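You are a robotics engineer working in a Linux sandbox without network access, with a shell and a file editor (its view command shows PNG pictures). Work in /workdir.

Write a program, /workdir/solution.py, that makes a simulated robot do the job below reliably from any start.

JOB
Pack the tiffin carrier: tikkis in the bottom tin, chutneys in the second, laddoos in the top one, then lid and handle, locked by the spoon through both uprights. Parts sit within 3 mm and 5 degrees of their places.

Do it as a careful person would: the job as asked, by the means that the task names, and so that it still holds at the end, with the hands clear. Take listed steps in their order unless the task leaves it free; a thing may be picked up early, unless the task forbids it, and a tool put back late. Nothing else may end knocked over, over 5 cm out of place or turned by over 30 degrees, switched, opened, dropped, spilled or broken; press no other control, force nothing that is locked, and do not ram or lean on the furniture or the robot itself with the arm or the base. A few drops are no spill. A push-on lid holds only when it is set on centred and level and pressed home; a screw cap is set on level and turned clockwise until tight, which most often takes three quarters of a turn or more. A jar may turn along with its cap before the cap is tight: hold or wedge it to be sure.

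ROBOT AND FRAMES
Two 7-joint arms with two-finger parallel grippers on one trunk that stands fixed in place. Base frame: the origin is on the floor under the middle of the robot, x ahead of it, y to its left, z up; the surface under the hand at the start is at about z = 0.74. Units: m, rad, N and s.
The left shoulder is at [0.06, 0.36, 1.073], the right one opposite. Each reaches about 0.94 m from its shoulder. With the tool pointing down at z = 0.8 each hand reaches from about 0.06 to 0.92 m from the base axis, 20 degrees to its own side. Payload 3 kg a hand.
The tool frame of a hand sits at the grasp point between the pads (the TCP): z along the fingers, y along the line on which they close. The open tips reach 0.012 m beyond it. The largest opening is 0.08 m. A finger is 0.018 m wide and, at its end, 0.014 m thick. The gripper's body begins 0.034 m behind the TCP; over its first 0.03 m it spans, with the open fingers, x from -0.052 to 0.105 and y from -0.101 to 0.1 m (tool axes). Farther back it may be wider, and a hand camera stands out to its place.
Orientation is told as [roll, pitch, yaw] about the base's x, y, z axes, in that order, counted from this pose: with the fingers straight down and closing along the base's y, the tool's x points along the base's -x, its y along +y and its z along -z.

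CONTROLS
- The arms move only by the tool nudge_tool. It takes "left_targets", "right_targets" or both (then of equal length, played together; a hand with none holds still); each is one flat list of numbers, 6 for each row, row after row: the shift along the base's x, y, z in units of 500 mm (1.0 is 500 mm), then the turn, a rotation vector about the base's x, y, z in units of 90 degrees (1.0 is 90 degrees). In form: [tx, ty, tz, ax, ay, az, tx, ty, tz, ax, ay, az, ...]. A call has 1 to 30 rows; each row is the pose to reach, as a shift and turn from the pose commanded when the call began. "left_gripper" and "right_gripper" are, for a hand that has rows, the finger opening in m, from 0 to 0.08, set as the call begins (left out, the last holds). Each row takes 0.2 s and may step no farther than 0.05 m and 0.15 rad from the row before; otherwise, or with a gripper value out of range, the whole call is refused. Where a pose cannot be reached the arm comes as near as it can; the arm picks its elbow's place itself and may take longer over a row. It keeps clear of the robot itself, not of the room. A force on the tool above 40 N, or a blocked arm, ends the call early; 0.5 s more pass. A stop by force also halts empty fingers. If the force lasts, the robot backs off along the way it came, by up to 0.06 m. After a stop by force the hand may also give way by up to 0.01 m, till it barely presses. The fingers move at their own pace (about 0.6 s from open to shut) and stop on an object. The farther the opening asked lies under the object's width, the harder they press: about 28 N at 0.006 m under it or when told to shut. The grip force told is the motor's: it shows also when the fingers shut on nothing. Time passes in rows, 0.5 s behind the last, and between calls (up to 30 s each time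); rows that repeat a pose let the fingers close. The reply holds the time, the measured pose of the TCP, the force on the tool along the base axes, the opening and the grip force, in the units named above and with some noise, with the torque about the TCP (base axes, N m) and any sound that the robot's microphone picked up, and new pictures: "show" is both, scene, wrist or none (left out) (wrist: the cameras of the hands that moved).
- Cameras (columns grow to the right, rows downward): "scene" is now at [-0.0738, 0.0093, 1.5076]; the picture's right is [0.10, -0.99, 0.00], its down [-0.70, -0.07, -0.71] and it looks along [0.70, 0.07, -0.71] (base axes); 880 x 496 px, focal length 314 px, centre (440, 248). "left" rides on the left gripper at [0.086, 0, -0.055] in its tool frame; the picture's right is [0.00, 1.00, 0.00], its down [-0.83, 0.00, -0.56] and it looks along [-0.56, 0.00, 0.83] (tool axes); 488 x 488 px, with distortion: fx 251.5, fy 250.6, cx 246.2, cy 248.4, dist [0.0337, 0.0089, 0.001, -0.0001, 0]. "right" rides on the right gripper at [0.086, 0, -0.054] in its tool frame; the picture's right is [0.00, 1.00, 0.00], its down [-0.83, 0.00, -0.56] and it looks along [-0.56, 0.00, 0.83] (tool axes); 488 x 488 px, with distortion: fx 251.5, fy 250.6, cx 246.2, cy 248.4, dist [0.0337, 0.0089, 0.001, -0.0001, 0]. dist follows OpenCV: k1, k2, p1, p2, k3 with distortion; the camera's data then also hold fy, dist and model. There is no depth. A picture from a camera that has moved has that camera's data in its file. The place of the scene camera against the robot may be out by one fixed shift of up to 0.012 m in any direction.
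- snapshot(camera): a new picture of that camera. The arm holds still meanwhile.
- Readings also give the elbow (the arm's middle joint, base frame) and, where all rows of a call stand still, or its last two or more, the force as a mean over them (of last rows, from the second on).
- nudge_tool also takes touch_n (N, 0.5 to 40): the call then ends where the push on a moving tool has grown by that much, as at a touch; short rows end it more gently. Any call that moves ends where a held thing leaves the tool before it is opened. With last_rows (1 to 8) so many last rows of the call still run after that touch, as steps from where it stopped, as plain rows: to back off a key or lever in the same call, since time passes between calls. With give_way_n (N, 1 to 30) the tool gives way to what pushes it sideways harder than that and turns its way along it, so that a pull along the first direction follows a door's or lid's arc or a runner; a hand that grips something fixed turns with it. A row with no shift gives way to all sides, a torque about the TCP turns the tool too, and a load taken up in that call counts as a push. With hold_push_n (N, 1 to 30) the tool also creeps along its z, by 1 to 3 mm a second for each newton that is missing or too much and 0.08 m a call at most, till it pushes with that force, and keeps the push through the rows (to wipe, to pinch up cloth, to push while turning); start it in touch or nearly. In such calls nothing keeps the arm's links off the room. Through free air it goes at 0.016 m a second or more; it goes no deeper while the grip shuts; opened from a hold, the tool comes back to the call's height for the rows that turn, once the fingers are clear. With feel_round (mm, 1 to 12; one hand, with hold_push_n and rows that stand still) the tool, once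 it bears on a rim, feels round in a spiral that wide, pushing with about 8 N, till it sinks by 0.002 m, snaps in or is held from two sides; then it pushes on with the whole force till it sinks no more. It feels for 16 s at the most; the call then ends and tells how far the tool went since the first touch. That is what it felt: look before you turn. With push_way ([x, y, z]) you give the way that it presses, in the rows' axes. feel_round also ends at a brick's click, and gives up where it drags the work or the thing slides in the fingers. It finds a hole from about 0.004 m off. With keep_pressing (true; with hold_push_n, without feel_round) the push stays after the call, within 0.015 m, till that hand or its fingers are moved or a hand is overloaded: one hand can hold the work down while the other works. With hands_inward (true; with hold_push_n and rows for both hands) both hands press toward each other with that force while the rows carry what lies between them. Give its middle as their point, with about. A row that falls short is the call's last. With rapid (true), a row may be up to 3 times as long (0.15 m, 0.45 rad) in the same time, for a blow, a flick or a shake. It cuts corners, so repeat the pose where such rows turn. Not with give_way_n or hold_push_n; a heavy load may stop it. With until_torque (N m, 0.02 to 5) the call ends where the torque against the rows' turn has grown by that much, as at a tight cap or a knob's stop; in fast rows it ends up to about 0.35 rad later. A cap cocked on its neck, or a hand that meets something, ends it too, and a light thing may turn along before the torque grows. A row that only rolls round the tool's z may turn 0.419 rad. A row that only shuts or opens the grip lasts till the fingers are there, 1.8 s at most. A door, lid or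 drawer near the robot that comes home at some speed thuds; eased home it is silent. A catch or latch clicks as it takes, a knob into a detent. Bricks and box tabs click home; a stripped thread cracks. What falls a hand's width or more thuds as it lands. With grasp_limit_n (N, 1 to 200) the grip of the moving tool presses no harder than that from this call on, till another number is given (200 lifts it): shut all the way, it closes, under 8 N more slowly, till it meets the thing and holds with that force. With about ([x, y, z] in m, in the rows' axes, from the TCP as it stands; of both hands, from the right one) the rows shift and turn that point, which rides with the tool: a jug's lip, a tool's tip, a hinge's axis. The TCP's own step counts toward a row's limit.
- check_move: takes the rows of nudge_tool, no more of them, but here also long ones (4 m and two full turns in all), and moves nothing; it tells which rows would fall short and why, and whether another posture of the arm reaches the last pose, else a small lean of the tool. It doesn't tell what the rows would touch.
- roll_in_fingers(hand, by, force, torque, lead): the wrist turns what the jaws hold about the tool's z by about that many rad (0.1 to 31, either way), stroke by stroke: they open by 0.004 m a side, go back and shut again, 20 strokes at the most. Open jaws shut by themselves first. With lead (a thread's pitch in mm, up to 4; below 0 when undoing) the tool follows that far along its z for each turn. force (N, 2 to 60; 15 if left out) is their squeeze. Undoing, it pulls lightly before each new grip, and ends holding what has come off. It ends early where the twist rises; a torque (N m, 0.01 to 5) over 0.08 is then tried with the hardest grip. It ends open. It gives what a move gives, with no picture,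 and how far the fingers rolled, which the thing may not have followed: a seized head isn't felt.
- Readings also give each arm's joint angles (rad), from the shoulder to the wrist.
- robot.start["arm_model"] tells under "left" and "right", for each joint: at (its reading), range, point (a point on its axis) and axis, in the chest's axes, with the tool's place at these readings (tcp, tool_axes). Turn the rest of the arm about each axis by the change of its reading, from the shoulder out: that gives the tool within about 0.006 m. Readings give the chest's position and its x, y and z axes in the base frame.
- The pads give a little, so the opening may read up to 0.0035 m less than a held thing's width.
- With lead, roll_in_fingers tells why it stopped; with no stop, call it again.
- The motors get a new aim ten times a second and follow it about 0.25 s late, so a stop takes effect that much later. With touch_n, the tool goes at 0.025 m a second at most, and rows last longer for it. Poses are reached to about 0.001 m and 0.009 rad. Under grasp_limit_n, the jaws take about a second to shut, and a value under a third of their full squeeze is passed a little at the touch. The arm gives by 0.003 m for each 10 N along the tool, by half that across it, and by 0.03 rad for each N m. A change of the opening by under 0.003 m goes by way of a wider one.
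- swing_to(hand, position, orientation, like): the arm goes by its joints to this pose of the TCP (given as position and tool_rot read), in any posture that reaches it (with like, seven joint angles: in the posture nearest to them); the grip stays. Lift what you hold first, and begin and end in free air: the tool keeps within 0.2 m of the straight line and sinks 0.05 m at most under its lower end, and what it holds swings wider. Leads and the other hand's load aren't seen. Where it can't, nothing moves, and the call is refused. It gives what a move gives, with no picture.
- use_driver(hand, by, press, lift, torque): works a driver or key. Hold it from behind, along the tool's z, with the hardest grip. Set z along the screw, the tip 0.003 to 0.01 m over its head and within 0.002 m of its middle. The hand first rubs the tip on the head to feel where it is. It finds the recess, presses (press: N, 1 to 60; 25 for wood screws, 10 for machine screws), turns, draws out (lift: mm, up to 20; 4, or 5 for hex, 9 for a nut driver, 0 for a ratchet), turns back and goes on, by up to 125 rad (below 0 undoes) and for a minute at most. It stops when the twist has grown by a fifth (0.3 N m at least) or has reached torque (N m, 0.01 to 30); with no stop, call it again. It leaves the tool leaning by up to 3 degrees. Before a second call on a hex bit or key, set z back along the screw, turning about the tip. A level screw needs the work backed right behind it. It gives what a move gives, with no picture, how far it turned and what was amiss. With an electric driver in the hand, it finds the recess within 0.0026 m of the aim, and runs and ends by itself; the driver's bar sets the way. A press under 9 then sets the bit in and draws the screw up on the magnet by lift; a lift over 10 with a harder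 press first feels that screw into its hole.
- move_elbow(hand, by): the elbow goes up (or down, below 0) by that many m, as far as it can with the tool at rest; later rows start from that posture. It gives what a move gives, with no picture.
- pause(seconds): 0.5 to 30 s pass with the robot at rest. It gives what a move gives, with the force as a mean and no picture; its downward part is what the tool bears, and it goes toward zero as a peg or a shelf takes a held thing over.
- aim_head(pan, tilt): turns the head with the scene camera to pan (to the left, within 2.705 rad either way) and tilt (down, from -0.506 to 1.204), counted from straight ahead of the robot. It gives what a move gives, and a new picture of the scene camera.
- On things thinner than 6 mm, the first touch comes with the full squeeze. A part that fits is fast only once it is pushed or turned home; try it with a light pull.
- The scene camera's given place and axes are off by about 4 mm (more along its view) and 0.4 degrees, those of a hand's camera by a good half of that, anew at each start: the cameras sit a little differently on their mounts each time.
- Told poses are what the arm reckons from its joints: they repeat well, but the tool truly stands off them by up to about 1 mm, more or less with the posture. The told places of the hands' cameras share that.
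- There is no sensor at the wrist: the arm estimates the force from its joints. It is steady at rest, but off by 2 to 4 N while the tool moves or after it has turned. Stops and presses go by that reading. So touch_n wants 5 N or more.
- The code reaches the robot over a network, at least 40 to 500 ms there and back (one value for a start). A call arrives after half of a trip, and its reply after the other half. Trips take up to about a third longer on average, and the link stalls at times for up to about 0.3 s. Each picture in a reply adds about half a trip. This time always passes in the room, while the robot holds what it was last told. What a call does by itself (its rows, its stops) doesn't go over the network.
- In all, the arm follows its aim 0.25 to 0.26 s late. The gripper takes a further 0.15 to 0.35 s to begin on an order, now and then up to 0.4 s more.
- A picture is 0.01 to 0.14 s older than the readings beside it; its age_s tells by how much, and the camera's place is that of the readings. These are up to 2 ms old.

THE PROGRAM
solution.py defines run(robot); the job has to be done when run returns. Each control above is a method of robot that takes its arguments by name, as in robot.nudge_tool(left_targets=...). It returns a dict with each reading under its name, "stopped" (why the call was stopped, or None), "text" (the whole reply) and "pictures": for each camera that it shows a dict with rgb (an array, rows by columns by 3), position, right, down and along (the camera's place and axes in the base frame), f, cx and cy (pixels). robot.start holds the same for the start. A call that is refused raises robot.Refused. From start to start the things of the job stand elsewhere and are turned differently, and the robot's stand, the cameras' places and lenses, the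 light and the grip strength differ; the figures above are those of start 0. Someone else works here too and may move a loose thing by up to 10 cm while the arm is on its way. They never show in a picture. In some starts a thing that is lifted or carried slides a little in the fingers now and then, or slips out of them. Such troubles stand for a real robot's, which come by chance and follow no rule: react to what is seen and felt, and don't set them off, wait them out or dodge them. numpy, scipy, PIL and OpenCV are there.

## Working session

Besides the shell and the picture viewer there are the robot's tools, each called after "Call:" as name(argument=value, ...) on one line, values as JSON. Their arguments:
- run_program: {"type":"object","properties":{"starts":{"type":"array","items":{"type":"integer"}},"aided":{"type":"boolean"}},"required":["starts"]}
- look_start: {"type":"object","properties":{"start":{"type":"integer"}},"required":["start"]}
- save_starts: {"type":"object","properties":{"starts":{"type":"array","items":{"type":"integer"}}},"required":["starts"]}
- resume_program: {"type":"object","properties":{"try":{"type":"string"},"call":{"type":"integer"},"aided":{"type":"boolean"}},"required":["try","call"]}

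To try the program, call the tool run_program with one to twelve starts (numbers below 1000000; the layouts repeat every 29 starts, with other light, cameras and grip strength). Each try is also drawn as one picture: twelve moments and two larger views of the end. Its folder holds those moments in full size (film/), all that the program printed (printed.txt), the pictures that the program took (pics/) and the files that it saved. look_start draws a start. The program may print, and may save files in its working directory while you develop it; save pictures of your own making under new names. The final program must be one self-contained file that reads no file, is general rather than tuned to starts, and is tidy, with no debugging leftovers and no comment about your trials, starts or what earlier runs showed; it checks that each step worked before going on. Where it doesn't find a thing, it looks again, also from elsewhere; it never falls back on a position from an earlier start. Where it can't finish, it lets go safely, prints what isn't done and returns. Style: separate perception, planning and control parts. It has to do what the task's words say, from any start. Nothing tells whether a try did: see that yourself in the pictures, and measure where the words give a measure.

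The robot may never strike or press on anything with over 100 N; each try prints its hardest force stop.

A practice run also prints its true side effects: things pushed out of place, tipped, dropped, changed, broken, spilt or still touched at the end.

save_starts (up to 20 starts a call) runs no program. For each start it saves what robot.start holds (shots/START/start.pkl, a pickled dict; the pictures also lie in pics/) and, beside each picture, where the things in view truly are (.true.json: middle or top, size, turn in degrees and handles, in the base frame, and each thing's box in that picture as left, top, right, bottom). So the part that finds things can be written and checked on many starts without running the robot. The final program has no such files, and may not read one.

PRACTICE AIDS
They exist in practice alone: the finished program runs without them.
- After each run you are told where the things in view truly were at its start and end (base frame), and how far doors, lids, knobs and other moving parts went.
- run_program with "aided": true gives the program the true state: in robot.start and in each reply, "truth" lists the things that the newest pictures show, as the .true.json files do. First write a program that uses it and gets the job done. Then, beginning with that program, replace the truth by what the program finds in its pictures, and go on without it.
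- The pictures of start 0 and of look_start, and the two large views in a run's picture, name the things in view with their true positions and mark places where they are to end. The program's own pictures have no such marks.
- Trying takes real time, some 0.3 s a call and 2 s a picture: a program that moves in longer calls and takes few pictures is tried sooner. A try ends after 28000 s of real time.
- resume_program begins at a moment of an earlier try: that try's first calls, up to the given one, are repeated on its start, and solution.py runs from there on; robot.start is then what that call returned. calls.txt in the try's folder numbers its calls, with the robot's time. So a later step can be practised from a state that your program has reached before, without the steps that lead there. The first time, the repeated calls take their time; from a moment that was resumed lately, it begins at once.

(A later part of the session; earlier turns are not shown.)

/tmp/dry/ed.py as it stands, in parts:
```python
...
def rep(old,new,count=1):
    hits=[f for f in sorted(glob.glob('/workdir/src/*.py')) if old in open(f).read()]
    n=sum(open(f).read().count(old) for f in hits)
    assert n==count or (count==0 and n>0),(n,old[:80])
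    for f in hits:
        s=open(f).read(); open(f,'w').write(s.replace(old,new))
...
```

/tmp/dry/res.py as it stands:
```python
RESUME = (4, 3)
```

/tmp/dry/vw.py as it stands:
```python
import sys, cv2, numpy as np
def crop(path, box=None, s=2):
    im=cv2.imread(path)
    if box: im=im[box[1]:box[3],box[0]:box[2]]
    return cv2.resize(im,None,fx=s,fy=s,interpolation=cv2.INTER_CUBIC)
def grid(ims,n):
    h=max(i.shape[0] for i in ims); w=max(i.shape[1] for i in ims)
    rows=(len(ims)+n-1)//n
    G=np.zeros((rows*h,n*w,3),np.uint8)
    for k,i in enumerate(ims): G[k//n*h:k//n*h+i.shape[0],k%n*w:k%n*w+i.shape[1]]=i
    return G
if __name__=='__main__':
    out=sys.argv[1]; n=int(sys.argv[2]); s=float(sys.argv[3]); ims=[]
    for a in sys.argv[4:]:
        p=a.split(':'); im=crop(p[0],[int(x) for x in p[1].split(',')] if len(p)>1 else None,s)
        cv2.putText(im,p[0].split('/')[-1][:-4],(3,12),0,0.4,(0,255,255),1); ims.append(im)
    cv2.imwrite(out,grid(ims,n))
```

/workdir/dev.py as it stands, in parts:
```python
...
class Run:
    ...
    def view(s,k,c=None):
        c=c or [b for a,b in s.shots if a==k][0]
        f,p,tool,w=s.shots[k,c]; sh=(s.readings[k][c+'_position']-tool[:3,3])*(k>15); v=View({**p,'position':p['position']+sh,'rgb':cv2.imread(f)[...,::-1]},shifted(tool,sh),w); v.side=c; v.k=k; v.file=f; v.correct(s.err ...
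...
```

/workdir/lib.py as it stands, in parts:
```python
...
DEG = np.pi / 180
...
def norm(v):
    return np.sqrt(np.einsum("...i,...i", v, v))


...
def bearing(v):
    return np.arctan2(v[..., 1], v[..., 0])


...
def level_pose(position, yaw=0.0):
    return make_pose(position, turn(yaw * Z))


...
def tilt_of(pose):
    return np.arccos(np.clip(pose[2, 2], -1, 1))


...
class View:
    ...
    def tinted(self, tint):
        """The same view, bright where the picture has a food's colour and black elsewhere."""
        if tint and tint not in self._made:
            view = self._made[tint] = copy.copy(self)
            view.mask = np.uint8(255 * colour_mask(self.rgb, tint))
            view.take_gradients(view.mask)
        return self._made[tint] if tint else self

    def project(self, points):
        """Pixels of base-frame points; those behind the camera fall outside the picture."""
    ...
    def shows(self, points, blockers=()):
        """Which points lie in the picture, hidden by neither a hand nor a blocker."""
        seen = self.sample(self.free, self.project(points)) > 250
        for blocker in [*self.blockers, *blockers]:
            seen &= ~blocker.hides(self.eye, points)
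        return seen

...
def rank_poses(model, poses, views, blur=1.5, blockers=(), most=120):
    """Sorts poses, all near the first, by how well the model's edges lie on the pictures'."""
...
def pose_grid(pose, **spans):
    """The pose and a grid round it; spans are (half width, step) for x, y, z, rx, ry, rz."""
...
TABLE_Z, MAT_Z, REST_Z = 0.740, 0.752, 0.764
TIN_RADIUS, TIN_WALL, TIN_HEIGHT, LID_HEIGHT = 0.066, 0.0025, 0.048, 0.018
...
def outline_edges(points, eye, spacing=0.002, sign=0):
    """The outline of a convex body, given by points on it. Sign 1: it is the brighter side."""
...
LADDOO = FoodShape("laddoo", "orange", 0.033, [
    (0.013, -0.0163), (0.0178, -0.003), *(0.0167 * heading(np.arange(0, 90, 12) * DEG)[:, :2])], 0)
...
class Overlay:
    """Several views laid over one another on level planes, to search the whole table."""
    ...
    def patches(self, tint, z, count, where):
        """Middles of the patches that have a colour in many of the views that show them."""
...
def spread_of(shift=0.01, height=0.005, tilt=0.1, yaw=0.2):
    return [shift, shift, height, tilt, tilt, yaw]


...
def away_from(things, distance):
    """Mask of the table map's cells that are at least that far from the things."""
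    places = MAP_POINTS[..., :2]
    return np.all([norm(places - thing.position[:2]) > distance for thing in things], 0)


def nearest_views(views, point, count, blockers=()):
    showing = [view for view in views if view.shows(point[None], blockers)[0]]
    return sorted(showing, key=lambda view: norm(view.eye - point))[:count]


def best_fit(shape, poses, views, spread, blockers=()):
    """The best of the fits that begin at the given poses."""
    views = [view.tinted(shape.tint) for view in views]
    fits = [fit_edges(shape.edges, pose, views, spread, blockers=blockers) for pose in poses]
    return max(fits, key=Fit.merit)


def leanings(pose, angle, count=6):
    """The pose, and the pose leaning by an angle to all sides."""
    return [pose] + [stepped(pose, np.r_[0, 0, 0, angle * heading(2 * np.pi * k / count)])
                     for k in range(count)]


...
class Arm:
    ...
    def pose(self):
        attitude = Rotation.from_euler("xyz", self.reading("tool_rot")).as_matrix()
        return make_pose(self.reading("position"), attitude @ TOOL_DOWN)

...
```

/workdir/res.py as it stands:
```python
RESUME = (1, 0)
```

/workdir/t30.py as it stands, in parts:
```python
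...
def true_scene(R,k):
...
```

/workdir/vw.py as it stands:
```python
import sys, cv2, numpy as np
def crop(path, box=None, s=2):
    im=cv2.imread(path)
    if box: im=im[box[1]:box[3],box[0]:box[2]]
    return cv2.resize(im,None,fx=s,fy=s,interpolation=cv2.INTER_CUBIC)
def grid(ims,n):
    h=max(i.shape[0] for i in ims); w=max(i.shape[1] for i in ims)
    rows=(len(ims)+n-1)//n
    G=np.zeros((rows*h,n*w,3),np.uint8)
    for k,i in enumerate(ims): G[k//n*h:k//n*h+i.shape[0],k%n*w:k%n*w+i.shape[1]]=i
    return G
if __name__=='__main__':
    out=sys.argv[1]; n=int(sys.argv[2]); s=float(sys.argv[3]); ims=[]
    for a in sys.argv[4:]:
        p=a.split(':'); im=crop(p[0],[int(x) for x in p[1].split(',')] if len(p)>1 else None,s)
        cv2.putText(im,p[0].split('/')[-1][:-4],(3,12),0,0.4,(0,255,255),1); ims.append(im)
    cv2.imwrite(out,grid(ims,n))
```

```bash
cd /workdir && cat src/30_shapes.py | sed -n 150,265p; python3 - <<'E'
from dev import *
R=Run('23/8')
for k in (322,332,333,345,390,570):
    for kk in range(k,0,-1):
        T=[t for t in R.log[kk][2].get('truth') or [] if 'laddoo' in t['name']]
        if T: print(kk,[{a:b for a,b in t.items() if a not in('box','name')} for t in T if t['centre'][2]<0.8]); break
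E
```

```text
                 lambda eye: np.vstack([rings, UPRIGHTS(eye)]))


def handle_shape():
    quarter = np.array([(0.080, 0.011), (0.0788, 0.0138), (0.076, 0.015)])
    outline = np.vstack([quarter, quarter[::-1] * (-1, 1), -quarter, quarter[::-1] * (1, -1),
                         quarter[:1]])
    slots = [CLOCKWISE * (0.0024, 0.0104) + (side * UPRIGHT_X, 0) for side in (-1, 1)]
    plate = plate_model([[(x, y, 0.00125) for x, y in chain] for chain in (outline, *slots)],
                        0.0025 * Z)
    grip = revolved([(GRIP_RADIUS, -0.045), (GRIP_RADIUS, 0.045)], 0.002)[:, ::-1] + GRIP_Z * Z
    solids = [Box((-0.067, -0.015, 0), (0.067, 0.015, 0.0025)),
              Box((-0.045, -0.0056, GRIP_Z - 0.0056), (0.045, 0.0056, GRIP_Z + 0.0056)),
              *(Box((side * 0.073, -0.012, 0), (side * 0.079, 0.012, 0.0025)) for side in (-1, 1))]
    return Shape("handle", solids, lambda eye: np.vstack([plate(eye), outline_edges(grip, eye)]))


def spoon_shape():
    """The spoon; its origin is under the middle of the stem, and x points to the tip."""
    side = np.array([(0.002 - STEM_HALF, -STEM_WIDTH / 2), (STEM_HALF - 0.008, -STEM_WIDTH / 2),
                     (STEM_HALF, -0.0015)])
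    stem = plate_model([[(x, y, STEM_HEIGHT / 2) for x, y in [*side, *side[::-1] * (1, -1)]]],
                       STEM_HEIGHT * Z, 0.003)
    bowl = revolved([(0.023, STEM_HEIGHT), (0.0225, 0.001), (0.016, -0.0025), (0.003, -0.005)])
    bowl = bowl * (1, 0.71, 1) - (STEM_HALF + 0.023) * X

    def all_edges(eye):
        outline = outline_edges(bowl, eye, 0.001)
        return np.vstack([stem(eye), outline[outline[:, 0] < -STEM_HALF - 0.002]])

    return Shape("spoon", [Box((-STEM_HALF, -0.004, 0), (STEM_HALF - 0.008, 0.004, STEM_HEIGHT)),
                           Box((-0.129, -0.011, 0.0005), (-0.098, 0.011, 0.0025))], all_edges)


def card_shape():
    """The standing instruction card; x points from the middle of its foot to its back."""
    rows = [line_edges(up * CARD_SLOPE - half * Y, up * CARD_SLOPE + half * Y, 0.008)
            for up, half in [(0.004, 0.21), (0.012, 0.2), (0.0995, 0.2), (0.187, 0.2)]]
    columns = [line_edges(y * Y + 0.012 * CARD_SLOPE, y * Y + 0.27 * CARD_SLOPE, 0.008)
               for y in (-0.21, -0.201, -0.1005, 0, 0.1005, 0.201, 0.21)]
    layers = [Box((z * np.tan(30 * DEG) + 0.002, -0.209, z - 0.02), (0.16, 0.209, z))
              for z in ticks(0.02, 0.26, 0.02)]
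    return Shape("card", layers, lambda eye: np.vstack(rows + columns))


def mat_shape(width, rests=()):
    """A mat, with the wooden rests that are fixed on it."""
    outline = [(0.155 * x, width / 2 * y, 0.006) for x, y in CLOCKWISE[::-1]]
    solids = [Box((x - 0.018, y - 0.004, 0), (x + 0.018, y + 0.004, REST_Z - TABLE_Z))
              for x, y in rests]
    solids.append(Box((-0.155, -width / 2, 0), (0.155, width / 2, MAT_Z - TABLE_Z)))
    return Shape("mat", solids, plate_model([outline], 0.012 * Z, 0.006, sign=-1))


class FoodShape(Shape):
    """A round piece of food, known by the outline of its coloured part."""

    def __init__(self, name, tint, height, profile, coloured_from):
        """The profile lists (radius, height) from the foot to the top."""
        self.radius, self.height = max(r for r, _ in profile), height
        super().__init__(name, [Cup(self.radius, -height / 2, height / 2, height / 2)], None, tint)
        rings = chain_edges([(r, z, 0) for r, z in [*profile, (0, height / 2)]], 0.001)[:, :2]
        self.skin = revolved(rings, 0.0015)
        self.coloured = revolved([(r, z) for r, z in profile if z >= coloured_from])

    def edges(self, eye):
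        return outline_edges(self.coloured, eye, 0.003, sign=1)

    def far_edges(self, eye):
        """The outline without the near side, which may be lost in shadow."""
        edges = self.edges(eye)
        facing = (unit(edges[:, :3] * (1, 1, 0)) * unit(eye - edges[:, :3])).sum(1)
        return edges[facing < 0.15]


TIN, LID = tin_shape("tin", TIN_HEIGHT), tin_shape("lid", LID_HEIGHT)
UPRIGHTS = uprights_model(0.012)
FRAME, HANDLE, SPOON = frame_shape(), handle_shape(), spoon_shape()
FRAME_TOP = Shape("frame", FRAME.solids, uprights_model(0.12))
CARD = card_shape()
SPOON_RESTS, HANDLE_RESTS = [(0.113, -0.094), (0.113, 0.030)], [(0.038, -0.099), (0.038, 0.010)]
MATS = [mat_shape(0.33, SPOON_RESTS + HANDLE_RESTS), mat_shape(0.31)]
TIKKI = FoodShape("tikki", "orange", 0.017, [
    (0.018, -0.0085), (0.0203, -0.0065), (0.0213, -0.0025), (0.0213, 0.0025), (0.0203, 0.0065),
    (0.018, 0.0085)], -1)
LADDOO = FoodShape("laddoo", "orange", 0.033, [
    (0.013, -0.0163), (0.0178, -0.003), *(0.0167 * heading(np.arange(0, 90, 12) * DEG)[:, :2])], 0)
MINT, TAMARIND = (FoodShape(name, tint, 0.032, [
    (0.020, -0.016), (0.0243, 0.0055), (0.025, 0.008), (0.0245, 0.0145), (0.0232, 0.016)], 0.005)
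    for name, tint in [("mint chutney", "green"), ("tamarind chutney", "red")])

STACK = [TIN, TIN, TIN, LID, HANDLE, SPOON]
SEAT_HEIGHTS = [0.003, 0.045, 0.087, 0.129, 0.147, 0.150]
SQUARE = CLOCKWISE[:4]
MENU = [{TIKKI: 0.024 * SQUARE},  # per tin: its food, and the food's places as the card shows them
        {MINT: [(0.029, 0.0)], TAMARIND: [(-0.029, 0.0)]},
        {LADDOO: 0.0235 * SQUARE}]


class Thing:
    """A shape at a pose."""

    def __init__(self, shape, pose):
        self.shape, self.pose = shape, pose

    @property
    def position(self):
        return self.pose[:3, 3]

    def hides(self, eye, points):
        back = inverse(self.pose)
        return self.shape.hides(apply(back, eye), apply(back, points))

    def skin(self):
        return apply(self.pose, self.shape.skin)

322 [{'centre': [0.637, 0.05, 0.768], 'size': [0.036, 0.036, 0.033], 'yaw': -28.0, 'tilt': 0, 'foot_top_z': [0.752, 0.785]}, {'centre': [0.658, -0.028, 0.768], 'size': [0.036, 0.036, 0.033], 'yaw': 115.0, 'tilt': 0, 'foot_top_z': [0.752, 0.785]}]
332 [{'centre': [0.637, 0.05, 0.768], 'size': [0.036, 0.036, 0.033], 'yaw': -28.0, 'tilt': 0, 'foot_top_z': [0.752, 0.785]}, {'centre': [0.658, -0.028, 0.798], 'size': [0.036, 0.036, 0.033], 'yaw': 115.0, 'tilt': 0, 'foot_top_z': [0.782, 0.815]}]
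333 [{'centre': [0.637, 0.05, 0.768], 'size': [0.036, 0.036, 0.033], 'yaw': -27.0, 'tilt': 0, 'foot_top_z': [0.752, 0.785]}, {'centre': [0.606, 0.091, 0.769], 'size': [0.036, 0.036, 0.033], 'yaw': 17.0, 'tilt': 123, 'foot_top_z': [0.741, 0.797]}]
345 [{'centre': [0.637, 0.05, 0.768], 'size': [0.036, 0.036, 0.033], 'yaw': -27.0, 'tilt': 0, 'foot_top_z': [0.752, 0.785]}, {'centre': [0.606, 0.091, 0.769], 'size': [0.036, 0.036, 0.033], 'yaw': 17.0, 'tilt': 123, 'foot_top_z': [0.741, 0.797]}]
390 [{'centre': [0.606, 0.091, 0.769], 'size': [0.036, 0.036, 0.033], 'yaw': 17.0, 'tilt': 123, 'foot_top_z': [0.741, 0.797]}]
570 [{'centre': [0.606, 0.091, 0.769], 'size': [0.036, 0.036, 0.033], 'yaw': 17.0, 'tilt': 123, 'foot_top_z': [0.741, 0.797]}]
```

```bash
cd /workdir && cat > t41.py <<'E'
from t30 import *
R=Run('23/8'); V=[R.view(*s) for s in R.shots if 375<s[0]<=392]; print([v.k for v in V])
P=np.array([0.606,0.091,0.769])
ims=[]
for v in V:
    if v.shows(P[None])[0]:
        u=v.project(P[None])[0].astype(int); im=v.rgb[max(0,u[1]-22):u[1]+22,max(0,u[0]-22):u[0]+22,::-1]
        ims.append(cv2.resize(im,(220,220),interpolation=cv2.INTER_CUBIC))
cv2.imwrite('v/a.png',np.hstack(ims))
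E
python3 t41.py
```

```text
[378, 379, 381, 382, 384, 385, 387, 388, 390, 391]
```

View /workdir/v/a.png

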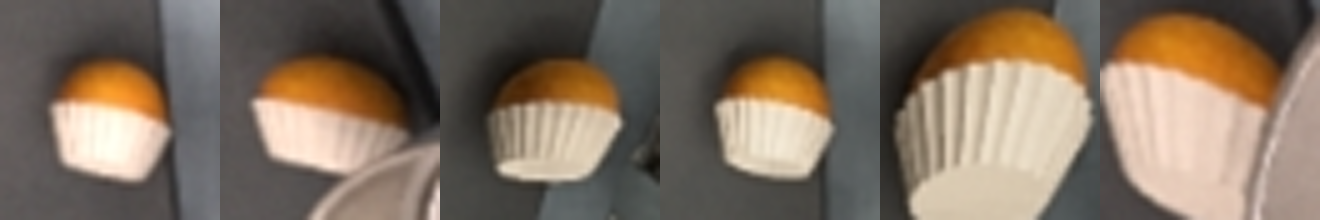

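```bash
cd /workdir && sed -n 1,150p src/30_shapes.py
```

```text
# ============================================================================
# Perception: the shapes of the things
# ============================================================================
# Food has its origin in its middle, everything else in the middle of its
# underside. The uprights, the handle and the spoon lie along their x.

TABLE_Z, MAT_Z, REST_Z = 0.740, 0.752, 0.764
TIN_RADIUS, TIN_WALL, TIN_HEIGHT, LID_HEIGHT = 0.066, 0.0025, 0.048, 0.018
TIN_FLOOR, TIN_PITCH, FRAME_FLOOR = 0.003, 0.042, 0.003
FRAME_RADIUS, UPRIGHT_X, UPRIGHT_TOP, HOLE_Z = 0.072, 0.070, 0.168, 0.153
GRIP_Z, GRIP_RADIUS = 0.0385, 0.008
STEM_HALF, STEM_WIDTH, STEM_HEIGHT = 0.0905, 0.008, 0.003
BOWL_LENGTH, BOWL_DEPTH = 0.046, 0.0055
CARD_SLOPE = np.array([np.sin(30 * DEG), 0, np.cos(30 * DEG)])
CLOCKWISE = np.array([(1, 1), (1, -1), (-1, -1), (-1, 1), (1, 1)])


def ticks(low, high, spacing):
    return np.linspace(low, high, int(np.ceil((high - low) / spacing)) + 1)


class Box:
    """A solid block between two corners."""

    def __init__(self, a, b):
        self.low, self.high = np.minimum(a, b), np.maximum(a, b)

    def hides(self, eye, points):
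        sight = eye - points + 1e-12
        a, b = (self.low + 2e-4 - points) / sight, (self.high - 2e-4 - points) / sight
        return np.minimum(a, b).max(-1).clip(0) < np.maximum(a, b).min(-1).clip(None, 1)

    def skin(self, spacing=0.0015):
        axes = [ticks(low, high, spacing) for low, high in zip(self.low, self.high)]
        faces = [np.meshgrid(*[a[[0, -1]] if k == flat else a for k, a in enumerate(axes)])
                 for flat in range(3)]
        return np.vstack([np.reshape(face, (3, -1)).T for face in faces])


class Cup:
    """An upright round wall, closed by a floor at some height."""

    def __init__(self, radius, low, high, floor, wall=0.0):
        self.radius, self.low, self.high, self.floor, self.wall = radius, low, high, floor, wall

    def hides(self, eye, points):
        sight = eye - points + 1e-12
        start, way = points[..., :2], sight[..., :2]
        a, b = (way ** 2).sum(-1), (start * way).sum(-1)
        square = b * b - a * ((start ** 2).sum(-1) - self.radius ** 2)
        share = (self.floor - points[..., 2]) / sight[..., 2]
        hidden = (share > 0) & (share < 1) & (norm(start + share[..., None] * way) < self.radius)
        for side in (-1, 1):
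            share = (-b + side * np.sqrt(square.clip(0))) / a
            z = points[..., 2] + share * sight[..., 2]
            hidden |= (square > 0) & (share > 0) & (share < 1) & (z > self.low) & (z < self.high)
        return hidden

    def skin(self, spacing=0.0015):
        rings = [(r, self.floor) for r in ticks(0, self.radius, spacing)]
        rings += itertools.product({self.radius - self.wall / 2, self.radius + self.wall / 2},
                                   ticks(self.low, self.high, max(spacing, 0.005)))
        return revolved(rings, spacing)


def revolved(rings, spacing=0.003):
    """Points on rings given as (radius, height)."""
    return np.vstack([ring_edges(r, z, int(2 * np.pi * r / spacing) + 1)[:, :3] for r, z in rings])


def outline_edges(points, eye, spacing=0.002, sign=0):
    """The outline of a convex body, given by points on it. Sign 1: it is the brighter side."""
    local = (points - eye) @ turn_onto(Z, unit(eye - points.mean(0)))
    flat = (local[:, :2] / -local[:, 2:]).astype(np.float32)
    hull = cv2.convexHull(1000 * flat, returnPoints=False).ravel()
    corners = points[np.r_[hull, hull[0]]]
    lengths = np.r_[0, np.cumsum(norm(np.diff(flat[np.r_[hull, hull[0]]], axis=0)))]
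    marks = ticks(0, lengths[-1], spacing / -local[:, 2].mean())
    ends = np.stack([np.interp(marks, lengths, column) for column in corners.T], -1)
    return np.c_[(ends[1:] + ends[:-1]) / 2, unit(np.diff(ends, axis=0)),
                 np.full(len(ends) - 1, sign)]


def plate_model(chains, thickness, spacing=0.002, sign=0):
    """A plate's silhouette as a function of the eye; the plate lies to the chains' left."""
    middle = np.vstack([chain_edges(np.array(chain, float), spacing, sign) for chain in chains])
    outward = np.cross(middle[:, 3:6], thickness)

    def silhouette(eye):
        sight, edges = eye - middle[:, :3], middle.copy()
        facing = np.sign(sight @ thickness)
        edges[:, :3] -= np.outer(facing * np.sign((outward * sight).sum(1)), thickness / 2)
        edges[:, 6] *= facing
        return edges

    return silhouette


class Shape:
    """What a kind of thing looks like and the room that it takes."""

    def __init__(self, name, solids, all_edges, tint=None):
        self.name, self.solids, self.all_edges, self.tint = name, solids, all_edges, tint
        self.skin = np.vstack([solid.skin() for solid in solids]).astype(np.float32)

    def hides(self, eye, points):
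        return np.any([solid.hides(eye, points) for solid in self.solids], 0)

    def edges(self, eye):
        edges = self.all_edges(eye)
        return edges[~self.hides(eye, edges[:, :3])]


def tin_shape(name, height):
    rim = height - 0.0008
    rings = np.vstack([ring_edges(0.0659, rim, sign=1), ring_edges(0.0637, rim, sign=-1),
                       ring_edges(TIN_RADIUS, 0.006, 60), ring_edges(0.0596, TIN_FLOOR, 60, sign=1)])

    def all_edges(eye):
        half = np.arccos(min(1, TIN_RADIUS / max(norm(eye[:2]), 1e-6)))
        sides = TIN_RADIUS * heading(bearing(eye) + np.array([-half, half] if half > 0.4 else []))
        return np.vstack([rings, *(line_edges(side + 0.008 * Z, side + height * Z, 0.004)
                                   for side in sides)])

    return Shape(name, [Cup(TIN_RADIUS - TIN_WALL / 2, 0.0, rim - 2e-4, 0.002, TIN_WALL)], all_edges)


def uprights_model(low):
    """The uprights from some height up, with their holes."""
    def model(chains, spacing):
        return plate_model([[(side * UPRIGHT_X, y, z) for y, z in chain]
                            for chain in chains for side in (-1, 1)], 0.0025 * X, spacing)

    half = 0.00915
    sides = model([[(half, low), (half, 0.145)], [(-half, 0.145), (-half, low)]], 0.004)
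    tip = [(half, 0.145), (half, 0.161), (0.00375, UPRIGHT_TOP)]
    tips = model([tip + [(-y, z) for y, z in tip[::-1]], CLOCKWISE * (0.0056, 0.003) + (0, HOLE_Z)],
                 0.0015)
    return lambda eye: np.vstack([sides(eye), tips(eye)])


def frame_shape():
    rings = np.vstack([ring_edges(0.0693, 0.0055, 90), ring_edges(0.066, 0.0055, 90),
                       ring_edges(0.0633, FRAME_FLOOR, 90)])
    posts = [Box((side * 0.06875, -half, low), (side * 0.07125, half, high)) for side in (-1, 1)
             for half, low, high in [(0.009, 0, 0.150), (0.009, 0.156, 0.161),
                                     (0.0037, 0.160, UPRIGHT_TOP)]]
    return Shape("frame", [Cup(0.068, 0, 0.005, 0.002), *posts],
                 lambda eye: np.vstack([rings, UPRIGHTS(eye)]))
```

```bash
cd /workdir && cat src/20_camera.py
```

```text
# ============================================================================
# Perception: cameras
# ============================================================================

HAND_SILHOUETTE = [  # boxes in the tool frame: x, y beyond the finger's face, z
    ((-0.010, 0.010), (-0.001, 0.016), (-0.007, 0.013)),
    ((-0.011, 0.011), (0.006, 0.023), (-0.020, -0.005)),
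    ((-0.012, 0.012), (0.004, 0.028), (-0.036, -0.018)),
]


def colour_mask(rgb, tint):
    """1 where a picture has a food's colour, 0 elsewhere, and a half on the outline between."""
    red, green, blue = np.moveaxis(cv2.GaussianBlur(rgb.astype(np.float32), (0, 0), 0.6), 2, 0)
    if tint == "green":
        excess = green - (red + blue) / 2
        core = green - np.maximum(red, blue) > np.minimum(0.2 * green + 2, 30)
    elif tint == "red":
        excess = red - green
        core = (excess > np.minimum(0.4 * red + 3, 52)) & (green < 0.25 * red + 0.75 * blue)
    else:
        excess = red - blue
        core = (excess > 0.44 * red + 3) & (green > 0.33 * red + 0.67 * blue)
    disc = cv2.getStructuringElement(cv2.MORPH_ELLIPSE, (7, 7))
    high = cv2.blur(cv2.dilate(excess * core, disc), (3, 3)) + 4
    low = cv2.blur(np.minimum(cv2.erode(excess, disc), 0.25 * high), (3, 3))
    mask = np.clip(((excess - low) / np.maximum(high - low, 4) - 0.2) / 0.55, 0, 1)
    core = core.astype(np.uint8)
    return np.maximum(mask * cv2.dilate(core, np.ones((5, 5))), cv2.erode(core, disc))


def camera_pose(picture):
    axes = np.array([picture["right"], picture["down"], picture["along"]], float).T
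    return make_pose(picture["position"], Rotation.from_matrix(axes).as_matrix())


class View:
    """One picture with its camera, and the edge maps made from it."""

    def __init__(self, picture, tool=None, opening=0.08):
        self.rgb = np.ascontiguousarray(picture["rgb"], dtype=np.uint8)
        self.size = np.array(self.rgb.shape[1::-1])
        self.told = camera_pose(picture)
        self.focal = np.array([picture["f"], picture.get("fy", picture["f"])], float)
        self.centre = np.array([picture["cx"], picture["cy"]], float)
        self.dist = np.array(picture.get("dist", np.zeros(5)), float)
        self.tool, self.opening, self.blockers, self.mask = tool, opening, [], None
        red, green, blue = np.moveaxis(self.rgb.astype(np.float32), 2, 0)
        self.take_gradients(np.dstack([(red + green + blue) / 3, 0.6 * (red - blue),
                                       0.7 * (green - (red + blue) / 2)]))
        self.correct(np.zeros(6))

    def take_gradients(self, image):
        smooth = cv2.GaussianBlur(image.astype(np.float32), (0, 0), 0.6)
        self.gx = np.atleast_3d(cv2.Scharr(smooth, cv2.CV_32F, 1, 0) / 32)
        self.gy = np.atleast_3d(cv2.Scharr(smooth, cv2.CV_32F, 0, 1) / 32)
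        self.noise, self._made = max(0.5, float(np.percentile(norm(self.gx), 40))), {}

    def correct(self, mount_error):
        """Sets the camera's true place from the told one and its mount's error."""
        self.pose = self.told @ stepped(np.eye(4), mount_error)
        self.eye, self._free, self._made = self.pose[:3, 3], None, {}

    def tinted(self, tint):
        """The same view, bright where the picture has a food's colour and black elsewhere."""
        if tint and tint not in self._made:
            view = self._made[tint] = copy.copy(self)
            view.mask = np.uint8(255 * colour_mask(self.rgb, tint))
            view.take_gradients(view.mask)
        return self._made[tint] if tint else self

    def project(self, points):
        """Pixels of base-frame points; those behind the camera fall outside the picture."""
        local = (points - self.eye) @ self.pose[:3, :3]
        depth = np.maximum(local[..., 2], 1e-4)
        x, y = np.clip(local[..., 0] / depth, -4, 4), np.clip(local[..., 1] / depth, -4, 4)
        k1, k2, p1, p2, k3 = self.dist
        r2 = x * x + y * y
        gain = 1 + r2 * (k1 + r2 * (k2 + r2 * k3))
        bent = np.stack([x * gain + 2 * p1 * x * y + p2 * (r2 + 2 * x * x),
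                         y * gain + p1 * (r2 + 2 * y * y) + 2 * p2 * x * y], -1)
        return bent * self.focal + self.centre

    def camera_rays(self, pixels):
        bent = (np.asarray(pixels, float).reshape(-1, 1, 2) - self.centre) / self.focal
        flat = cv2.undistortPoints(bent, np.eye(3), self.dist).reshape(-1, 2)
        return unit(np.c_[flat, np.ones(len(flat))])

    def rays(self, pixels):
        return self.camera_rays(pixels) @ self.pose[:3, :3].T

    def sample(self, image, pixels):
        pixels = np.asarray(pixels, np.float32)
        flat = pixels.reshape(-1, 2)
        rows = np.zeros((len(flat) // 512 + 1, 512, 2), np.float32)
        rows.reshape(-1, 2)[:len(flat)] = flat
        values = cv2.remap(image, rows, None, cv2.INTER_LINEAR)
        values = values.reshape((-1,) + image.shape[2:])[:len(flat)]
        return values.reshape(pixels.shape[:-1] + image.shape[2:])

    @property
    def free(self):
        """Mask of the pixels that the camera's own hand does not cover."""
        if self._free is None:
            self._free = np.zeros(self.rgb.shape[:2], np.uint8)
            self._free[3:-3, 3:-3] = 255
            if self.tool is not None:
                boxes = [(xs, side * (np.array(ys) + self.opening / 2), zs)
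                         for xs, ys, zs in HAND_SILHOUETTE for side in (-1, 1)]
                boxes.append(((-0.02, 0.023), (-0.06, 0.06), (-0.05, -0.0325)))
                for box in boxes:
                    corners = self.project(apply(self.tool, list(itertools.product(*box))))
                    cv2.fillConvexPoly(self._free, cv2.convexHull(corners.astype(np.int32)), 0)
        return self._free

    def shows(self, points, blockers=()):
        """Which points lie in the picture, hidden by neither a hand nor a blocker."""
        seen = self.sample(self.free, self.project(points)) > 250
        for blocker in [*self.blockers, *blockers]:
            seen &= ~blocker.hides(self.eye, points)
        return seen

    def thin_edges(self):
        """Per pixel: the strength (0 to 1) of an edge through it, and its normal's angle."""
        if "thin" not in self._made:
            xx, yy, xy = (cv2.GaussianBlur((a * b).sum(2), (0, 0), 0.5) for a, b in
                          ((self.gx, self.gx), (self.gy, self.gy), (self.gx, self.gy)))
            angle = 0.5 * np.arctan2(2 * xy, xx - yy)
            size = np.sqrt((self.gx ** 2 + self.gy ** 2).sum(2))
            pixels = np.dstack(np.meshgrid(*map(np.arange, self.size)))
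            across = np.dstack([np.cos(angle), np.sin(angle)])
            crest = ((size >= self.sample(size, pixels + across))
                     & (size >= self.sample(size, pixels - across)) & (self.free > 0))
            strength = np.clip((size - 2.5 * self.noise) / 5.0, 0, 1) * crest
            self._made["thin"] = strength.astype(np.float32), angle
        return self._made["thin"]

    def edge_rays(self, left_out=()):
        """The strength of each edge pixel below the horizon, and the rays of its two ends."""
        strength, angle = self.thin_edges()
        known = np.zeros(strength.shape, np.uint8)
        for edges in left_out:
            known[tuple(np.rint(self.project(edges[:, :3])).astype(int).T[::-1])] = 1
        marked = (strength > 0) & (cv2.dilate(known, np.ones((5, 5))) == 0)
        pixels = np.argwhere(marked)[:, ::-1]
        along = 0.5 * heading(angle[marked] + np.pi / 2)[:, :2]
        rays = np.array([self.rays(pixels - along), self.rays(pixels + along)])
        below = rays[0, :, 2] < -0.2
        return strength[marked][below], rays[:, below]

    def edge_field(self, blur):
        """Edge directions as doubled-angle vectors, spread by blur pixels."""
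        if blur not in self._made:
            strength, angle = self.thin_edges()
            field = np.dstack([strength * np.cos(2 * angle), strength * np.sin(2 * angle)])
            field = cv2.GaussianBlur(field, (0, 0), blur) * (2.5 * blur)
            self._made[blur] = field / np.maximum(1, norm(field) ** 0.5)[..., None]
        return self._made[blur]

    def normals(self, points, tangents):
        """Pixels of edge points, and the edge's normals in the picture."""
        pixels = self.project(points)
        along = unit(self.project(points + 1e-4 * tangents) - pixels)
        return pixels, np.stack([along[..., 1], -along[..., 0]], -1)

    def find_edges(self, pixels, normals, signs, reach):
        """Searches along the normals. Gives each edge's offset and a weight, 0 if none."""
        offsets = np.arange(-reach - 0.5, reach + 0.51, 0.5)
        spots = pixels[:, None] + offsets[:, None] * normals[:, None]
        along = np.stack([-normals[:, 1], normals[:, 0]], -1)[:, None]
        gx, gy = ((self.sample(g, spots + along) + self.sample(g, spots - along)) / 2
                  for g in (self.gx, self.gy))
        nx, ny = normals.T[:, :, None, None]
        across = gx * nx + gy * ny
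        size = norm(across)
        before, here, after = size[:, :-2], size[:, 1:-1], size[:, 2:]
        fits = (size > 1.8 * norm(gy * nx - gx * ny)) & (across[..., 0] * signs[:, None] >= 0)
        crest = (here >= before) & (here > after) & fits[:, 1:-1]
        merit = np.sqrt(np.clip(here - 2 * self.noise, 0, 25)) * crest
        best = np.argmax(merit * np.exp(-0.7 * (offsets[1:-1] / reach) ** 2), 1)
        before, here, after, crest = (a[np.arange(len(best)), best]
                                      for a in (before, here, after, crest))
        fine = 0.25 * (before - after) / np.minimum(before - 2 * here + after, -1e-6)
        weight = np.clip((here - 2 * self.noise) / 3.0, 0, 1) * crest
        return offsets[1:-1][best] + np.clip(fine, -0.5, 0.5), weight


# ============================================================================
# Perception: fitting edge models
# ============================================================================
# A set of edges is an array with a row per point: position, tangent and sign.
# With sign 1 the picture is brighter to the left of the tangent, with -1 to
# its right; 0 leaves it open.

def line_edges(a, b, spacing=0.002, sign=0):
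    a, b = np.array(a, float), np.array(b, float)
    count = max(1, round(norm(b - a) / spacing))
    points = a + np.outer((np.arange(count) + 0.5) / count, b - a)
    return np.c_[points, np.tile(unit(b - a), (count, 1)), np.full(count, sign)]


def chain_edges(corners, spacing=0.002, sign=0):
    return np.vstack([line_edges(a, b, spacing, sign) for a, b in zip(corners, corners[1:])])


def ring_edges(radius, z, count=120, sign=0):
    angles = np.arange(count) * 2 * np.pi / count
    return np.c_[radius * heading(angles) + z * Z, heading(angles + np.pi / 2),
                 np.full(count, sign)]


def moved_edges(pose, edges):
    return np.c_[apply(pose, edges[:, :3]), edges[:, 3:6] @ pose[:3, :3].T, edges[:, 6]]


def visible_edges(model, pose, view, blockers=()):
    """The model's edges that the view can show, in the base frame."""
    edges = moved_edges(pose, model(apply(inverse(pose), view.eye)))
    return edges[view.shows(edges[:, :3], blockers)]


def match_edges(view, edges, origin, reach):
    """Each edge point's offset in pixels, its weight, and its change per step of pose."""
    points = edges[:, :3]
    pixels, normals = view.normals(points, edges[:, 3:6])
    offsets, weights = view.find_edges(pixels, normals, edges[:, 6], reach)
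    moved = view.project(points + 1e-5 * np.eye(3)[:, None]) - pixels
    slopes = (moved * normals).sum(-1).T / 1e-5
    return offsets, weights, np.c_[slopes, np.cross(points - origin, slopes)]


def robust_step(offsets, weights, slopes, scale, away, stiffness):
    """The step that best explains the offsets, held back by a prior."""
    step = np.zeros(slopes.shape[1])
    for _ in range(6):
        trust = weights / (1 + ((offsets - slopes @ step) / scale) ** 2) ** 2
        information = slopes.T @ (slopes * trust[:, None]) + stiffness
        step = np.linalg.solve(information, slopes.T @ (trust * offsets) - stiffness @ away)
    return step


class Fit:
    """A fitted pose, the share of its visible edges that were found, and how many there were."""

    def __init__(self, pose, support=0.0, count=0):
        self.pose, self.support, self.count = pose, support, count

    def merit(self):
        return self.support * self.count / (self.count + 20)


def fit_edges(model, pose, views, spread, reaches=(5, 3, 2, 1.5), blockers=()):
    """Refines a pose. The spread is how far it may shift along, and turn about, its own axes."""
    prior, axes = pose, np.kron(np.eye(2), pose[:3, :3])
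    stiffness = axes / np.square(spread) @ axes.T
    for reach in reaches:
        shown = [(view, visible_edges(model, pose, view, blockers)) for view in views]
        found = [match_edges(view, edges, pose[:3, 3], reach)
                 for view, edges in shown if len(edges)]
        if not found:
            return Fit(pose)
        offsets, weights, slopes = (np.concatenate(part) for part in zip(*found))
        step = robust_step(offsets, weights, slopes, 0.6 * reach, step_between(prior, pose),
                           stiffness)
        pose = stepped(pose, step)
    support = np.mean(weights * np.exp(-0.5 * ((offsets - slopes @ step) / 0.8) ** 2))
    return Fit(pose, support, len(offsets))


def rank_poses(model, poses, views, blur=1.5, blockers=(), most=120):
    """Sorts poses, all near the first, by how well the model's edges lie on the pictures'."""
    poses = np.asarray(poses)
    scores = np.zeros(len(poses))
    for view in views:
        edges = model(apply(inverse(poses[0]), view.eye))
        for blocker in blockers:
            edges = edges[~blocker.hides(view.eye, apply(poses[0], edges[:, :3]))]
        edges = edges[::max(1, len(edges) // most)]
        for batch in np.array_split(np.arange(len(poses)), len(poses) // 200 + 1):
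            turns, places = poses[batch, :3, :3].transpose(0, 2, 1), poses[batch, None, :3, 3]
            pixels, normals = view.normals(edges[:, :3] @ turns + places, edges[:, 3:6] @ turns)
            field = view.sample(view.edge_field(blur), pixels)
            nx, ny = normals[..., 0], normals[..., 1]
            match = field[..., 0] * (nx * nx - ny * ny) + field[..., 1] * 2 * nx * ny
            scores[batch] += match.sum(1)
    return poses[np.argsort(-scores)]


def pose_grid(pose, **spans):
    """The pose and a grid round it; spans are (half width, step) for x, y, z, rx, ry, rz."""
    ticks = []
    for name in ("x", "y", "z", "rx", "ry", "rz"):
        half, step = spans.get(name, (0, 1))
        ticks.append(np.arange(-round(half / step), round(half / step) + 1) * step)
    steps = np.vstack([np.zeros(6), list(itertools.product(*ticks))])
    moves = np.tile(np.eye(4), (len(steps), 1, 1))
    moves[:, :3, :3], moves[:, :3, 3] = turn(steps[:, 3:]), steps[:, :3]
    return pose @ moves


def distinct(poses, count, apart, lever=0.07):
    """The first few poses that differ from one another."""
    kept = []
    for pose in poses[:400]:
        if all(norm(pose[:3, 3] - k[:3, 3]) + lever * np.abs(pose[:3, :3] - k[:3, :3]).max()
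               > apart for k in kept):
            kept.append(pose)
        if len(kept) == count:
            break
    return kept


# ============================================================================
# Perception: calibrating a hand camera's mount
# ============================================================================

MOUNT_SPREAD = np.array([0.003, 0.003, 0.004, 0.004, 0.004, 0.004])


def pad_edges(opening):
    """Outline of the two black finger pads as the hand's camera sees it, in the tool frame."""
    edges = []
    for side in (-1, 1):
        for a, b in [((0.00875, 0.001, 0.0102), (0.00875, 0.008, 0.0102)),
                     ((0.00875, 0.0093, 0.009), (0.00875, 0.0093, -0.004)),
                     ((0.007, 0.00815, -0.005), (-0.004, 0.00815, -0.005)),
                     ((-0.00875, 0.007, -0.00495), (-0.00875, 0.001, -0.0047))]:
            ends = [(x, side * (y + opening / 2), z) for x, y, z in (a, b)]
            edges.append(line_edges(*ends, spacing=0.0007, sign=side))
    return np.vstack(edges)


def find_pads(view):
    """The pads' outline in a picture: its points, and the pixels and normals they appear at."""
    edges = moved_edges(view.tool, pad_edges(view.opening))
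    points, signs = edges[:, :3], edges[:, 6]
    shifts = pose_grid(view.pose, x=(0.009, 0.0007), y=(0.009, 0.0007),
                       z=(0.013, 0.0015))[:, :3, 3] - view.eye
    normals = view.normals(points, edges[:, 3:6])[1]
    grey = cv2.GaussianBlur(view.rgb.mean(2, dtype=np.float32), (0, 0), 1.0)
    contrasts = []
    for batch in np.array_split(shifts, 50):
        pixels = view.project(points + batch[:, None])
        light, dark = (view.sample(grey, pixels + k * signs[:, None] * normals) for k in (2, -2))
        contrasts.extend(np.minimum(np.log((light + 10) / (dark + 10)), 0.6).sum(1))
    shift = shifts[np.argmax(contrasts)]
    for reach in (4, 2, 1.5):
        offsets, weights, slopes = match_edges(view, moved_edges(make_pose(shift), edges),
                                               view.eye, reach)
        pixels = view.project(points + shift) + offsets[:, None] * normals
        shift = shift + robust_step(offsets, weights, slopes[:, :3], reach,
                                    np.zeros(3), np.eye(3))
    return points[weights > 0.5], pixels[weights > 0.5], normals[weights > 0.5]


def epipolar_errors(a, b, rays_a, rays_b):
    """How far, in pixels, matched rays of two views are from meeting."""
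    rays_a, rays_b = rays_a @ a.pose[:3, :3].T, rays_b @ b.pose[:3, :3].T
    plane_a, plane_b = np.cross(rays_a, b.eye - a.eye), np.cross(rays_b, b.eye - a.eye)
    return a.focal[0] * (plane_a * rays_b).sum(1) / np.hypot(norm(plane_a), norm(plane_b))


def match_features(views):
    """Pairs of views with the camera rays of the spots that both show."""
    sift = cv2.SIFT_create(nfeatures=900, contrastThreshold=0.015)
    described = []
    for view in views:
        spots, codes = sift.detectAndCompute(cv2.cvtColor(view.rgb, cv2.COLOR_RGB2GRAY),
                                             cv2.erode(view.free, np.ones((13, 13))))
        if len(spots) > 10:
            described.append((view, view.camera_rays([s.pt for s in spots] - np.array(0.25)), codes))
    pairs = []
    for (a, rays_a, codes_a), (b, rays_b, codes_b) in itertools.combinations(described, 2):
        matches = [(m.queryIdx, m.trainIdx) for m, n in
                   cv2.BFMatcher().knnMatch(codes_a, codes_b, k=2) if m.distance < 0.75 * n.distance]
        if len(matches) >= 8 and norm(a.eye - b.eye) > 0.03:
            first, second = np.array(matches).T
            good = np.abs(epipolar_errors(a, b, rays_a[first], rays_b[second])) < 3
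            pairs.append((a, b, rays_a[first[good]], rays_b[second[good]]))
    return pairs


def calibrate_mount(views):
    """The error of one hand camera's mount, from its own finger pads and the room's features."""
    pads = [(view, *find_pads(view)) for view in views[:4]]
    pairs = match_features(views)

    def errors(mount_error):
        for view in views:
            view.correct(mount_error)
        return np.concatenate(
            [((view.project(points) - pixels) * normals).sum(1) * 0.5
             for view, points, pixels, normals in pads]
            + [epipolar_errors(*pair) for pair in pairs]
            + [np.repeat(mount_error / MOUNT_SPREAD, 25) * 0.1])

    mount_error = least_squares(errors, np.zeros(6), loss="soft_l1", x_scale=1e-3).x
    mount_error = least_squares(errors, mount_error, loss="cauchy", f_scale=0.35, x_scale=1e-3).x
    errors(mount_error)
    return mount_error
```

```bash
cd /workdir && cat ed.py && python3 - <<'E'
from ed import *
rep('''    def edges(self, eye):
        return outline_edges(self.coloured, eye, 0.003, sign=1)
''','''    def edges(self, eye):
        """Seen from below, the uncoloured cup hides the far half of the coloured part's hem."""
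        edges, hem = outline_edges(self.coloured, eye, 0.003, sign=1), self.coloured[0, 2]
        if eye[2] < self.coloured_from:
            edges[edges[:, 2] < hem + 1e-4, :2] *= -1
        return edges
''')
rep('''        self.radius, self.height = max(r for r, _ in profile), height
''','''        self.radius, self.height = max(r for r, _ in profile), height
        self.coloured_from = coloured_from
''')
E
./build.sh rec.py res.py
cat > t41.py <<'E'
from t30 import *
R=Run('23/8')
for a,b in [(333,355),(375,392),(399,428),(435,464)]:
    V=[R.view(*s) for s in R.shots if a<s[0]<=b]
    S=true_scene(R,b); known=S.things
    place=np.array([0.606,0.091,0.761])
    place=Overlay(V).patches('orange',0.761,6,away_from(S.stack,TIN_RADIUS)); print(np.round(place,3).tolist())
    place=min(place,key=lambda p:norm(p-(0.606,0.091,.761)))
    views=nearest_views(V,place,5,known); shape=LADDOO; tinted=[v.tinted('orange') for v in views]
    grid=pose_grid(level_pose((*place[:2], MAT_Z + shape.height / 2)),x=(0.012, 0.003), y=(0.012, 0.003), z=(0.015, 0.003))
    start=rank_poses(shape.edges, grid, tinted, 2.0, known, 30)[0]; print(start[:3,3])
    for t in (65,120):
        for p in leanings(start,t*DEG)[t>65:]:
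            f=best_fit(shape,[p],views,spread_of(tilt=0.3,yaw=1e-3),known); print(t,f.pose[:3,3],round(tilt_of(f.pose)/DEG),round(bearing(f.pose[:3,2])/DEG),round(f.support,2),f.count)
E
python3 t41.py
```

```text
import glob
def rep(old,new,count=1):
    hits=[f for f in sorted(glob.glob('/workdir/src/*.py')) if old in open(f).read()]
    n=sum(open(f).read().count(old) for f in hits)
    assert n==count or (count==0 and n>0),(n,old[:80])
    for f in hits:
        s=open(f).read(); open(f,'w').write(s.replace(old,new))
def between(start,end,new):
    hits=[f for f in sorted(glob.glob('/workdir/src/*.py')) if start in open(f).read()]
    assert len(hits)==1,(hits,start)
    s=open(hits[0]).read(); assert s.count(start)==1,start
    i=s.index(start); j=s.index(end,i+len(start)) if end else len(s)
    open(hits[0],'w').write(s[:i]+new+s[j:])
[[0.64, 0.05, 0.761], [0.78, -0.114, 0.761], [0.78, -0.146, 0.761], [0.778, -0.086, 0.761], [1.092, 0.088, 0.761], [0.6, 0.092, 0.761]]
[0.606  0.092  0.7685]
65 [0.6067 0.0909 0.7699] 13 -175 0.43 163
65 [0.6067 0.091  0.7699] 34 -145 0.41 166
65 [0.6069 0.0901 0.7695] 54 -57 0.16 150
65 [0.6064 0.0908 0.7702] 48 68 0.22 148
65 [0.6067 0.0909 0.7701] 45 116 0.38 159
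65 [0.6067 0.0908 0.7703] 64 159 0.47 153
65 [0.6067 0.0909 0.7702] 61 -155 0.44 161
120 [0.607  0.0902 0.7699] 123 -96 0.26 159
120 [0.608  0.0888 0.7712] 120 -29 0.07 151
120 [0.6072 0.0916 0.7719] 120 30 0.07 152
120 [0.6068 0.0911 0.7702] 123 90 0.3 147
120 [0.6067 0.0909 0.77  ] 122 168 0.81 144
120 [0.6067 0.0909 0.7699] 122 169 0.81 146
[[0.78, -0.108, 0.761], [1.09, 0.092, 0.761], [0.776, -0.08, 0.761], [0.782, -0.136, 0.761], [0.782, -0.166, 0.761], [0.6, 0.092, 0.761]]
[0.606  0.092  0.7685]
65 [0.6065 0.0911 0.7698] 12 -156 0.42 163
65 [0.6066 0.0912 0.7698] 27 -143 0.42 162
65 [0.605  0.0919 0.7642] 27 -24 0.37 155
65 [0.6063 0.0908 0.7701] 37 68 0.28 153
65 [0.6067 0.091  0.7704] 44 113 0.37 159
65 [0.6066 0.091  0.7703] 67 154 0.46 150
65 [0.6066 0.091  0.7701] 58 -154 0.43 162
120 [0.607  0.0902 0.7695] 121 -91 0.24 159
120 [0.6072 0.0888 0.7712] 120 -30 0.06 150
120 [0.607  0.0913 0.7712] 120 30 0.07 152
120 [0.6067 0.0912 0.7704] 131 89 0.29 152
120 [0.6066 0.091  0.7702] 122 168 0.82 144
120 [0.6066 0.091  0.7702] 123 168 0.8 146
[[0.782, -0.102, 0.761], [0.6, 0.09, 0.761]]
[0.606  0.09   0.7655]
65 [0.6066 0.091  0.7705] 23 119 0.4 159
65 [0.6065 0.0908 0.7699] 53 -110 0.33 162
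65 [0.6038 0.0915 0.7656] 38 -17 0.27 148
65 [0.6065 0.0909 0.7701] 27 85 0.36 156
65 [0.6066 0.0908 0.7709] 51 110 0.39 155
65 [0.6066 0.0908 0.7706] 108 172 0.66 140
65 [0.6066 0.0908 0.7704] 61 -154 0.42 159
120 [0.6071 0.0899 0.7698] 120 -91 0.24 161
120 [0.6075 0.0898 0.7695] 120 -30 0.09 149
120 [0.6064 0.091  0.7711] 124 40 0.14 150
120 [0.6067 0.0909 0.7707] 117 89 0.32 147
120 [0.6066 0.0907 0.7702] 122 169 0.82 144
120 [0.6066 0.0908 0.7702] 122 169 0.8 145
[[0.78, -0.11, 0.761], [0.6, 0.09, 0.761], [0.816, -0.156, 0.761]]
[0.606  0.09   0.7655]
65 [0.6066 0.0911 0.7701] 21 127 0.4 159
65 [0.6066 0.0908 0.7701] 56 -103 0.34 159
65 [0.604  0.0921 0.7649] 37 -22 0.28 151
65 [0.6066 0.091  0.7701] 28 85 0.36 156
65 [0.6066 0.091  0.7708] 40 111 0.4 156
65 [0.6066 0.091  0.7705] 113 156 0.67 142
65 [0.6066 0.0909 0.7703] 62 -154 0.43 159
120 [0.6071 0.0899 0.77  ] 122 -91 0.25 161
120 [0.6075 0.0898 0.7697] 120 -30 0.1 148
120 [0.6064 0.0912 0.771 ] 125 36 0.12 150
120 [0.6066 0.091  0.7706] 121 91 0.33 149
120 [0.6066 0.0909 0.7702] 122 169 0.83 143
120 [0.6066 0.0908 0.7702] 122 170 0.82 145
```

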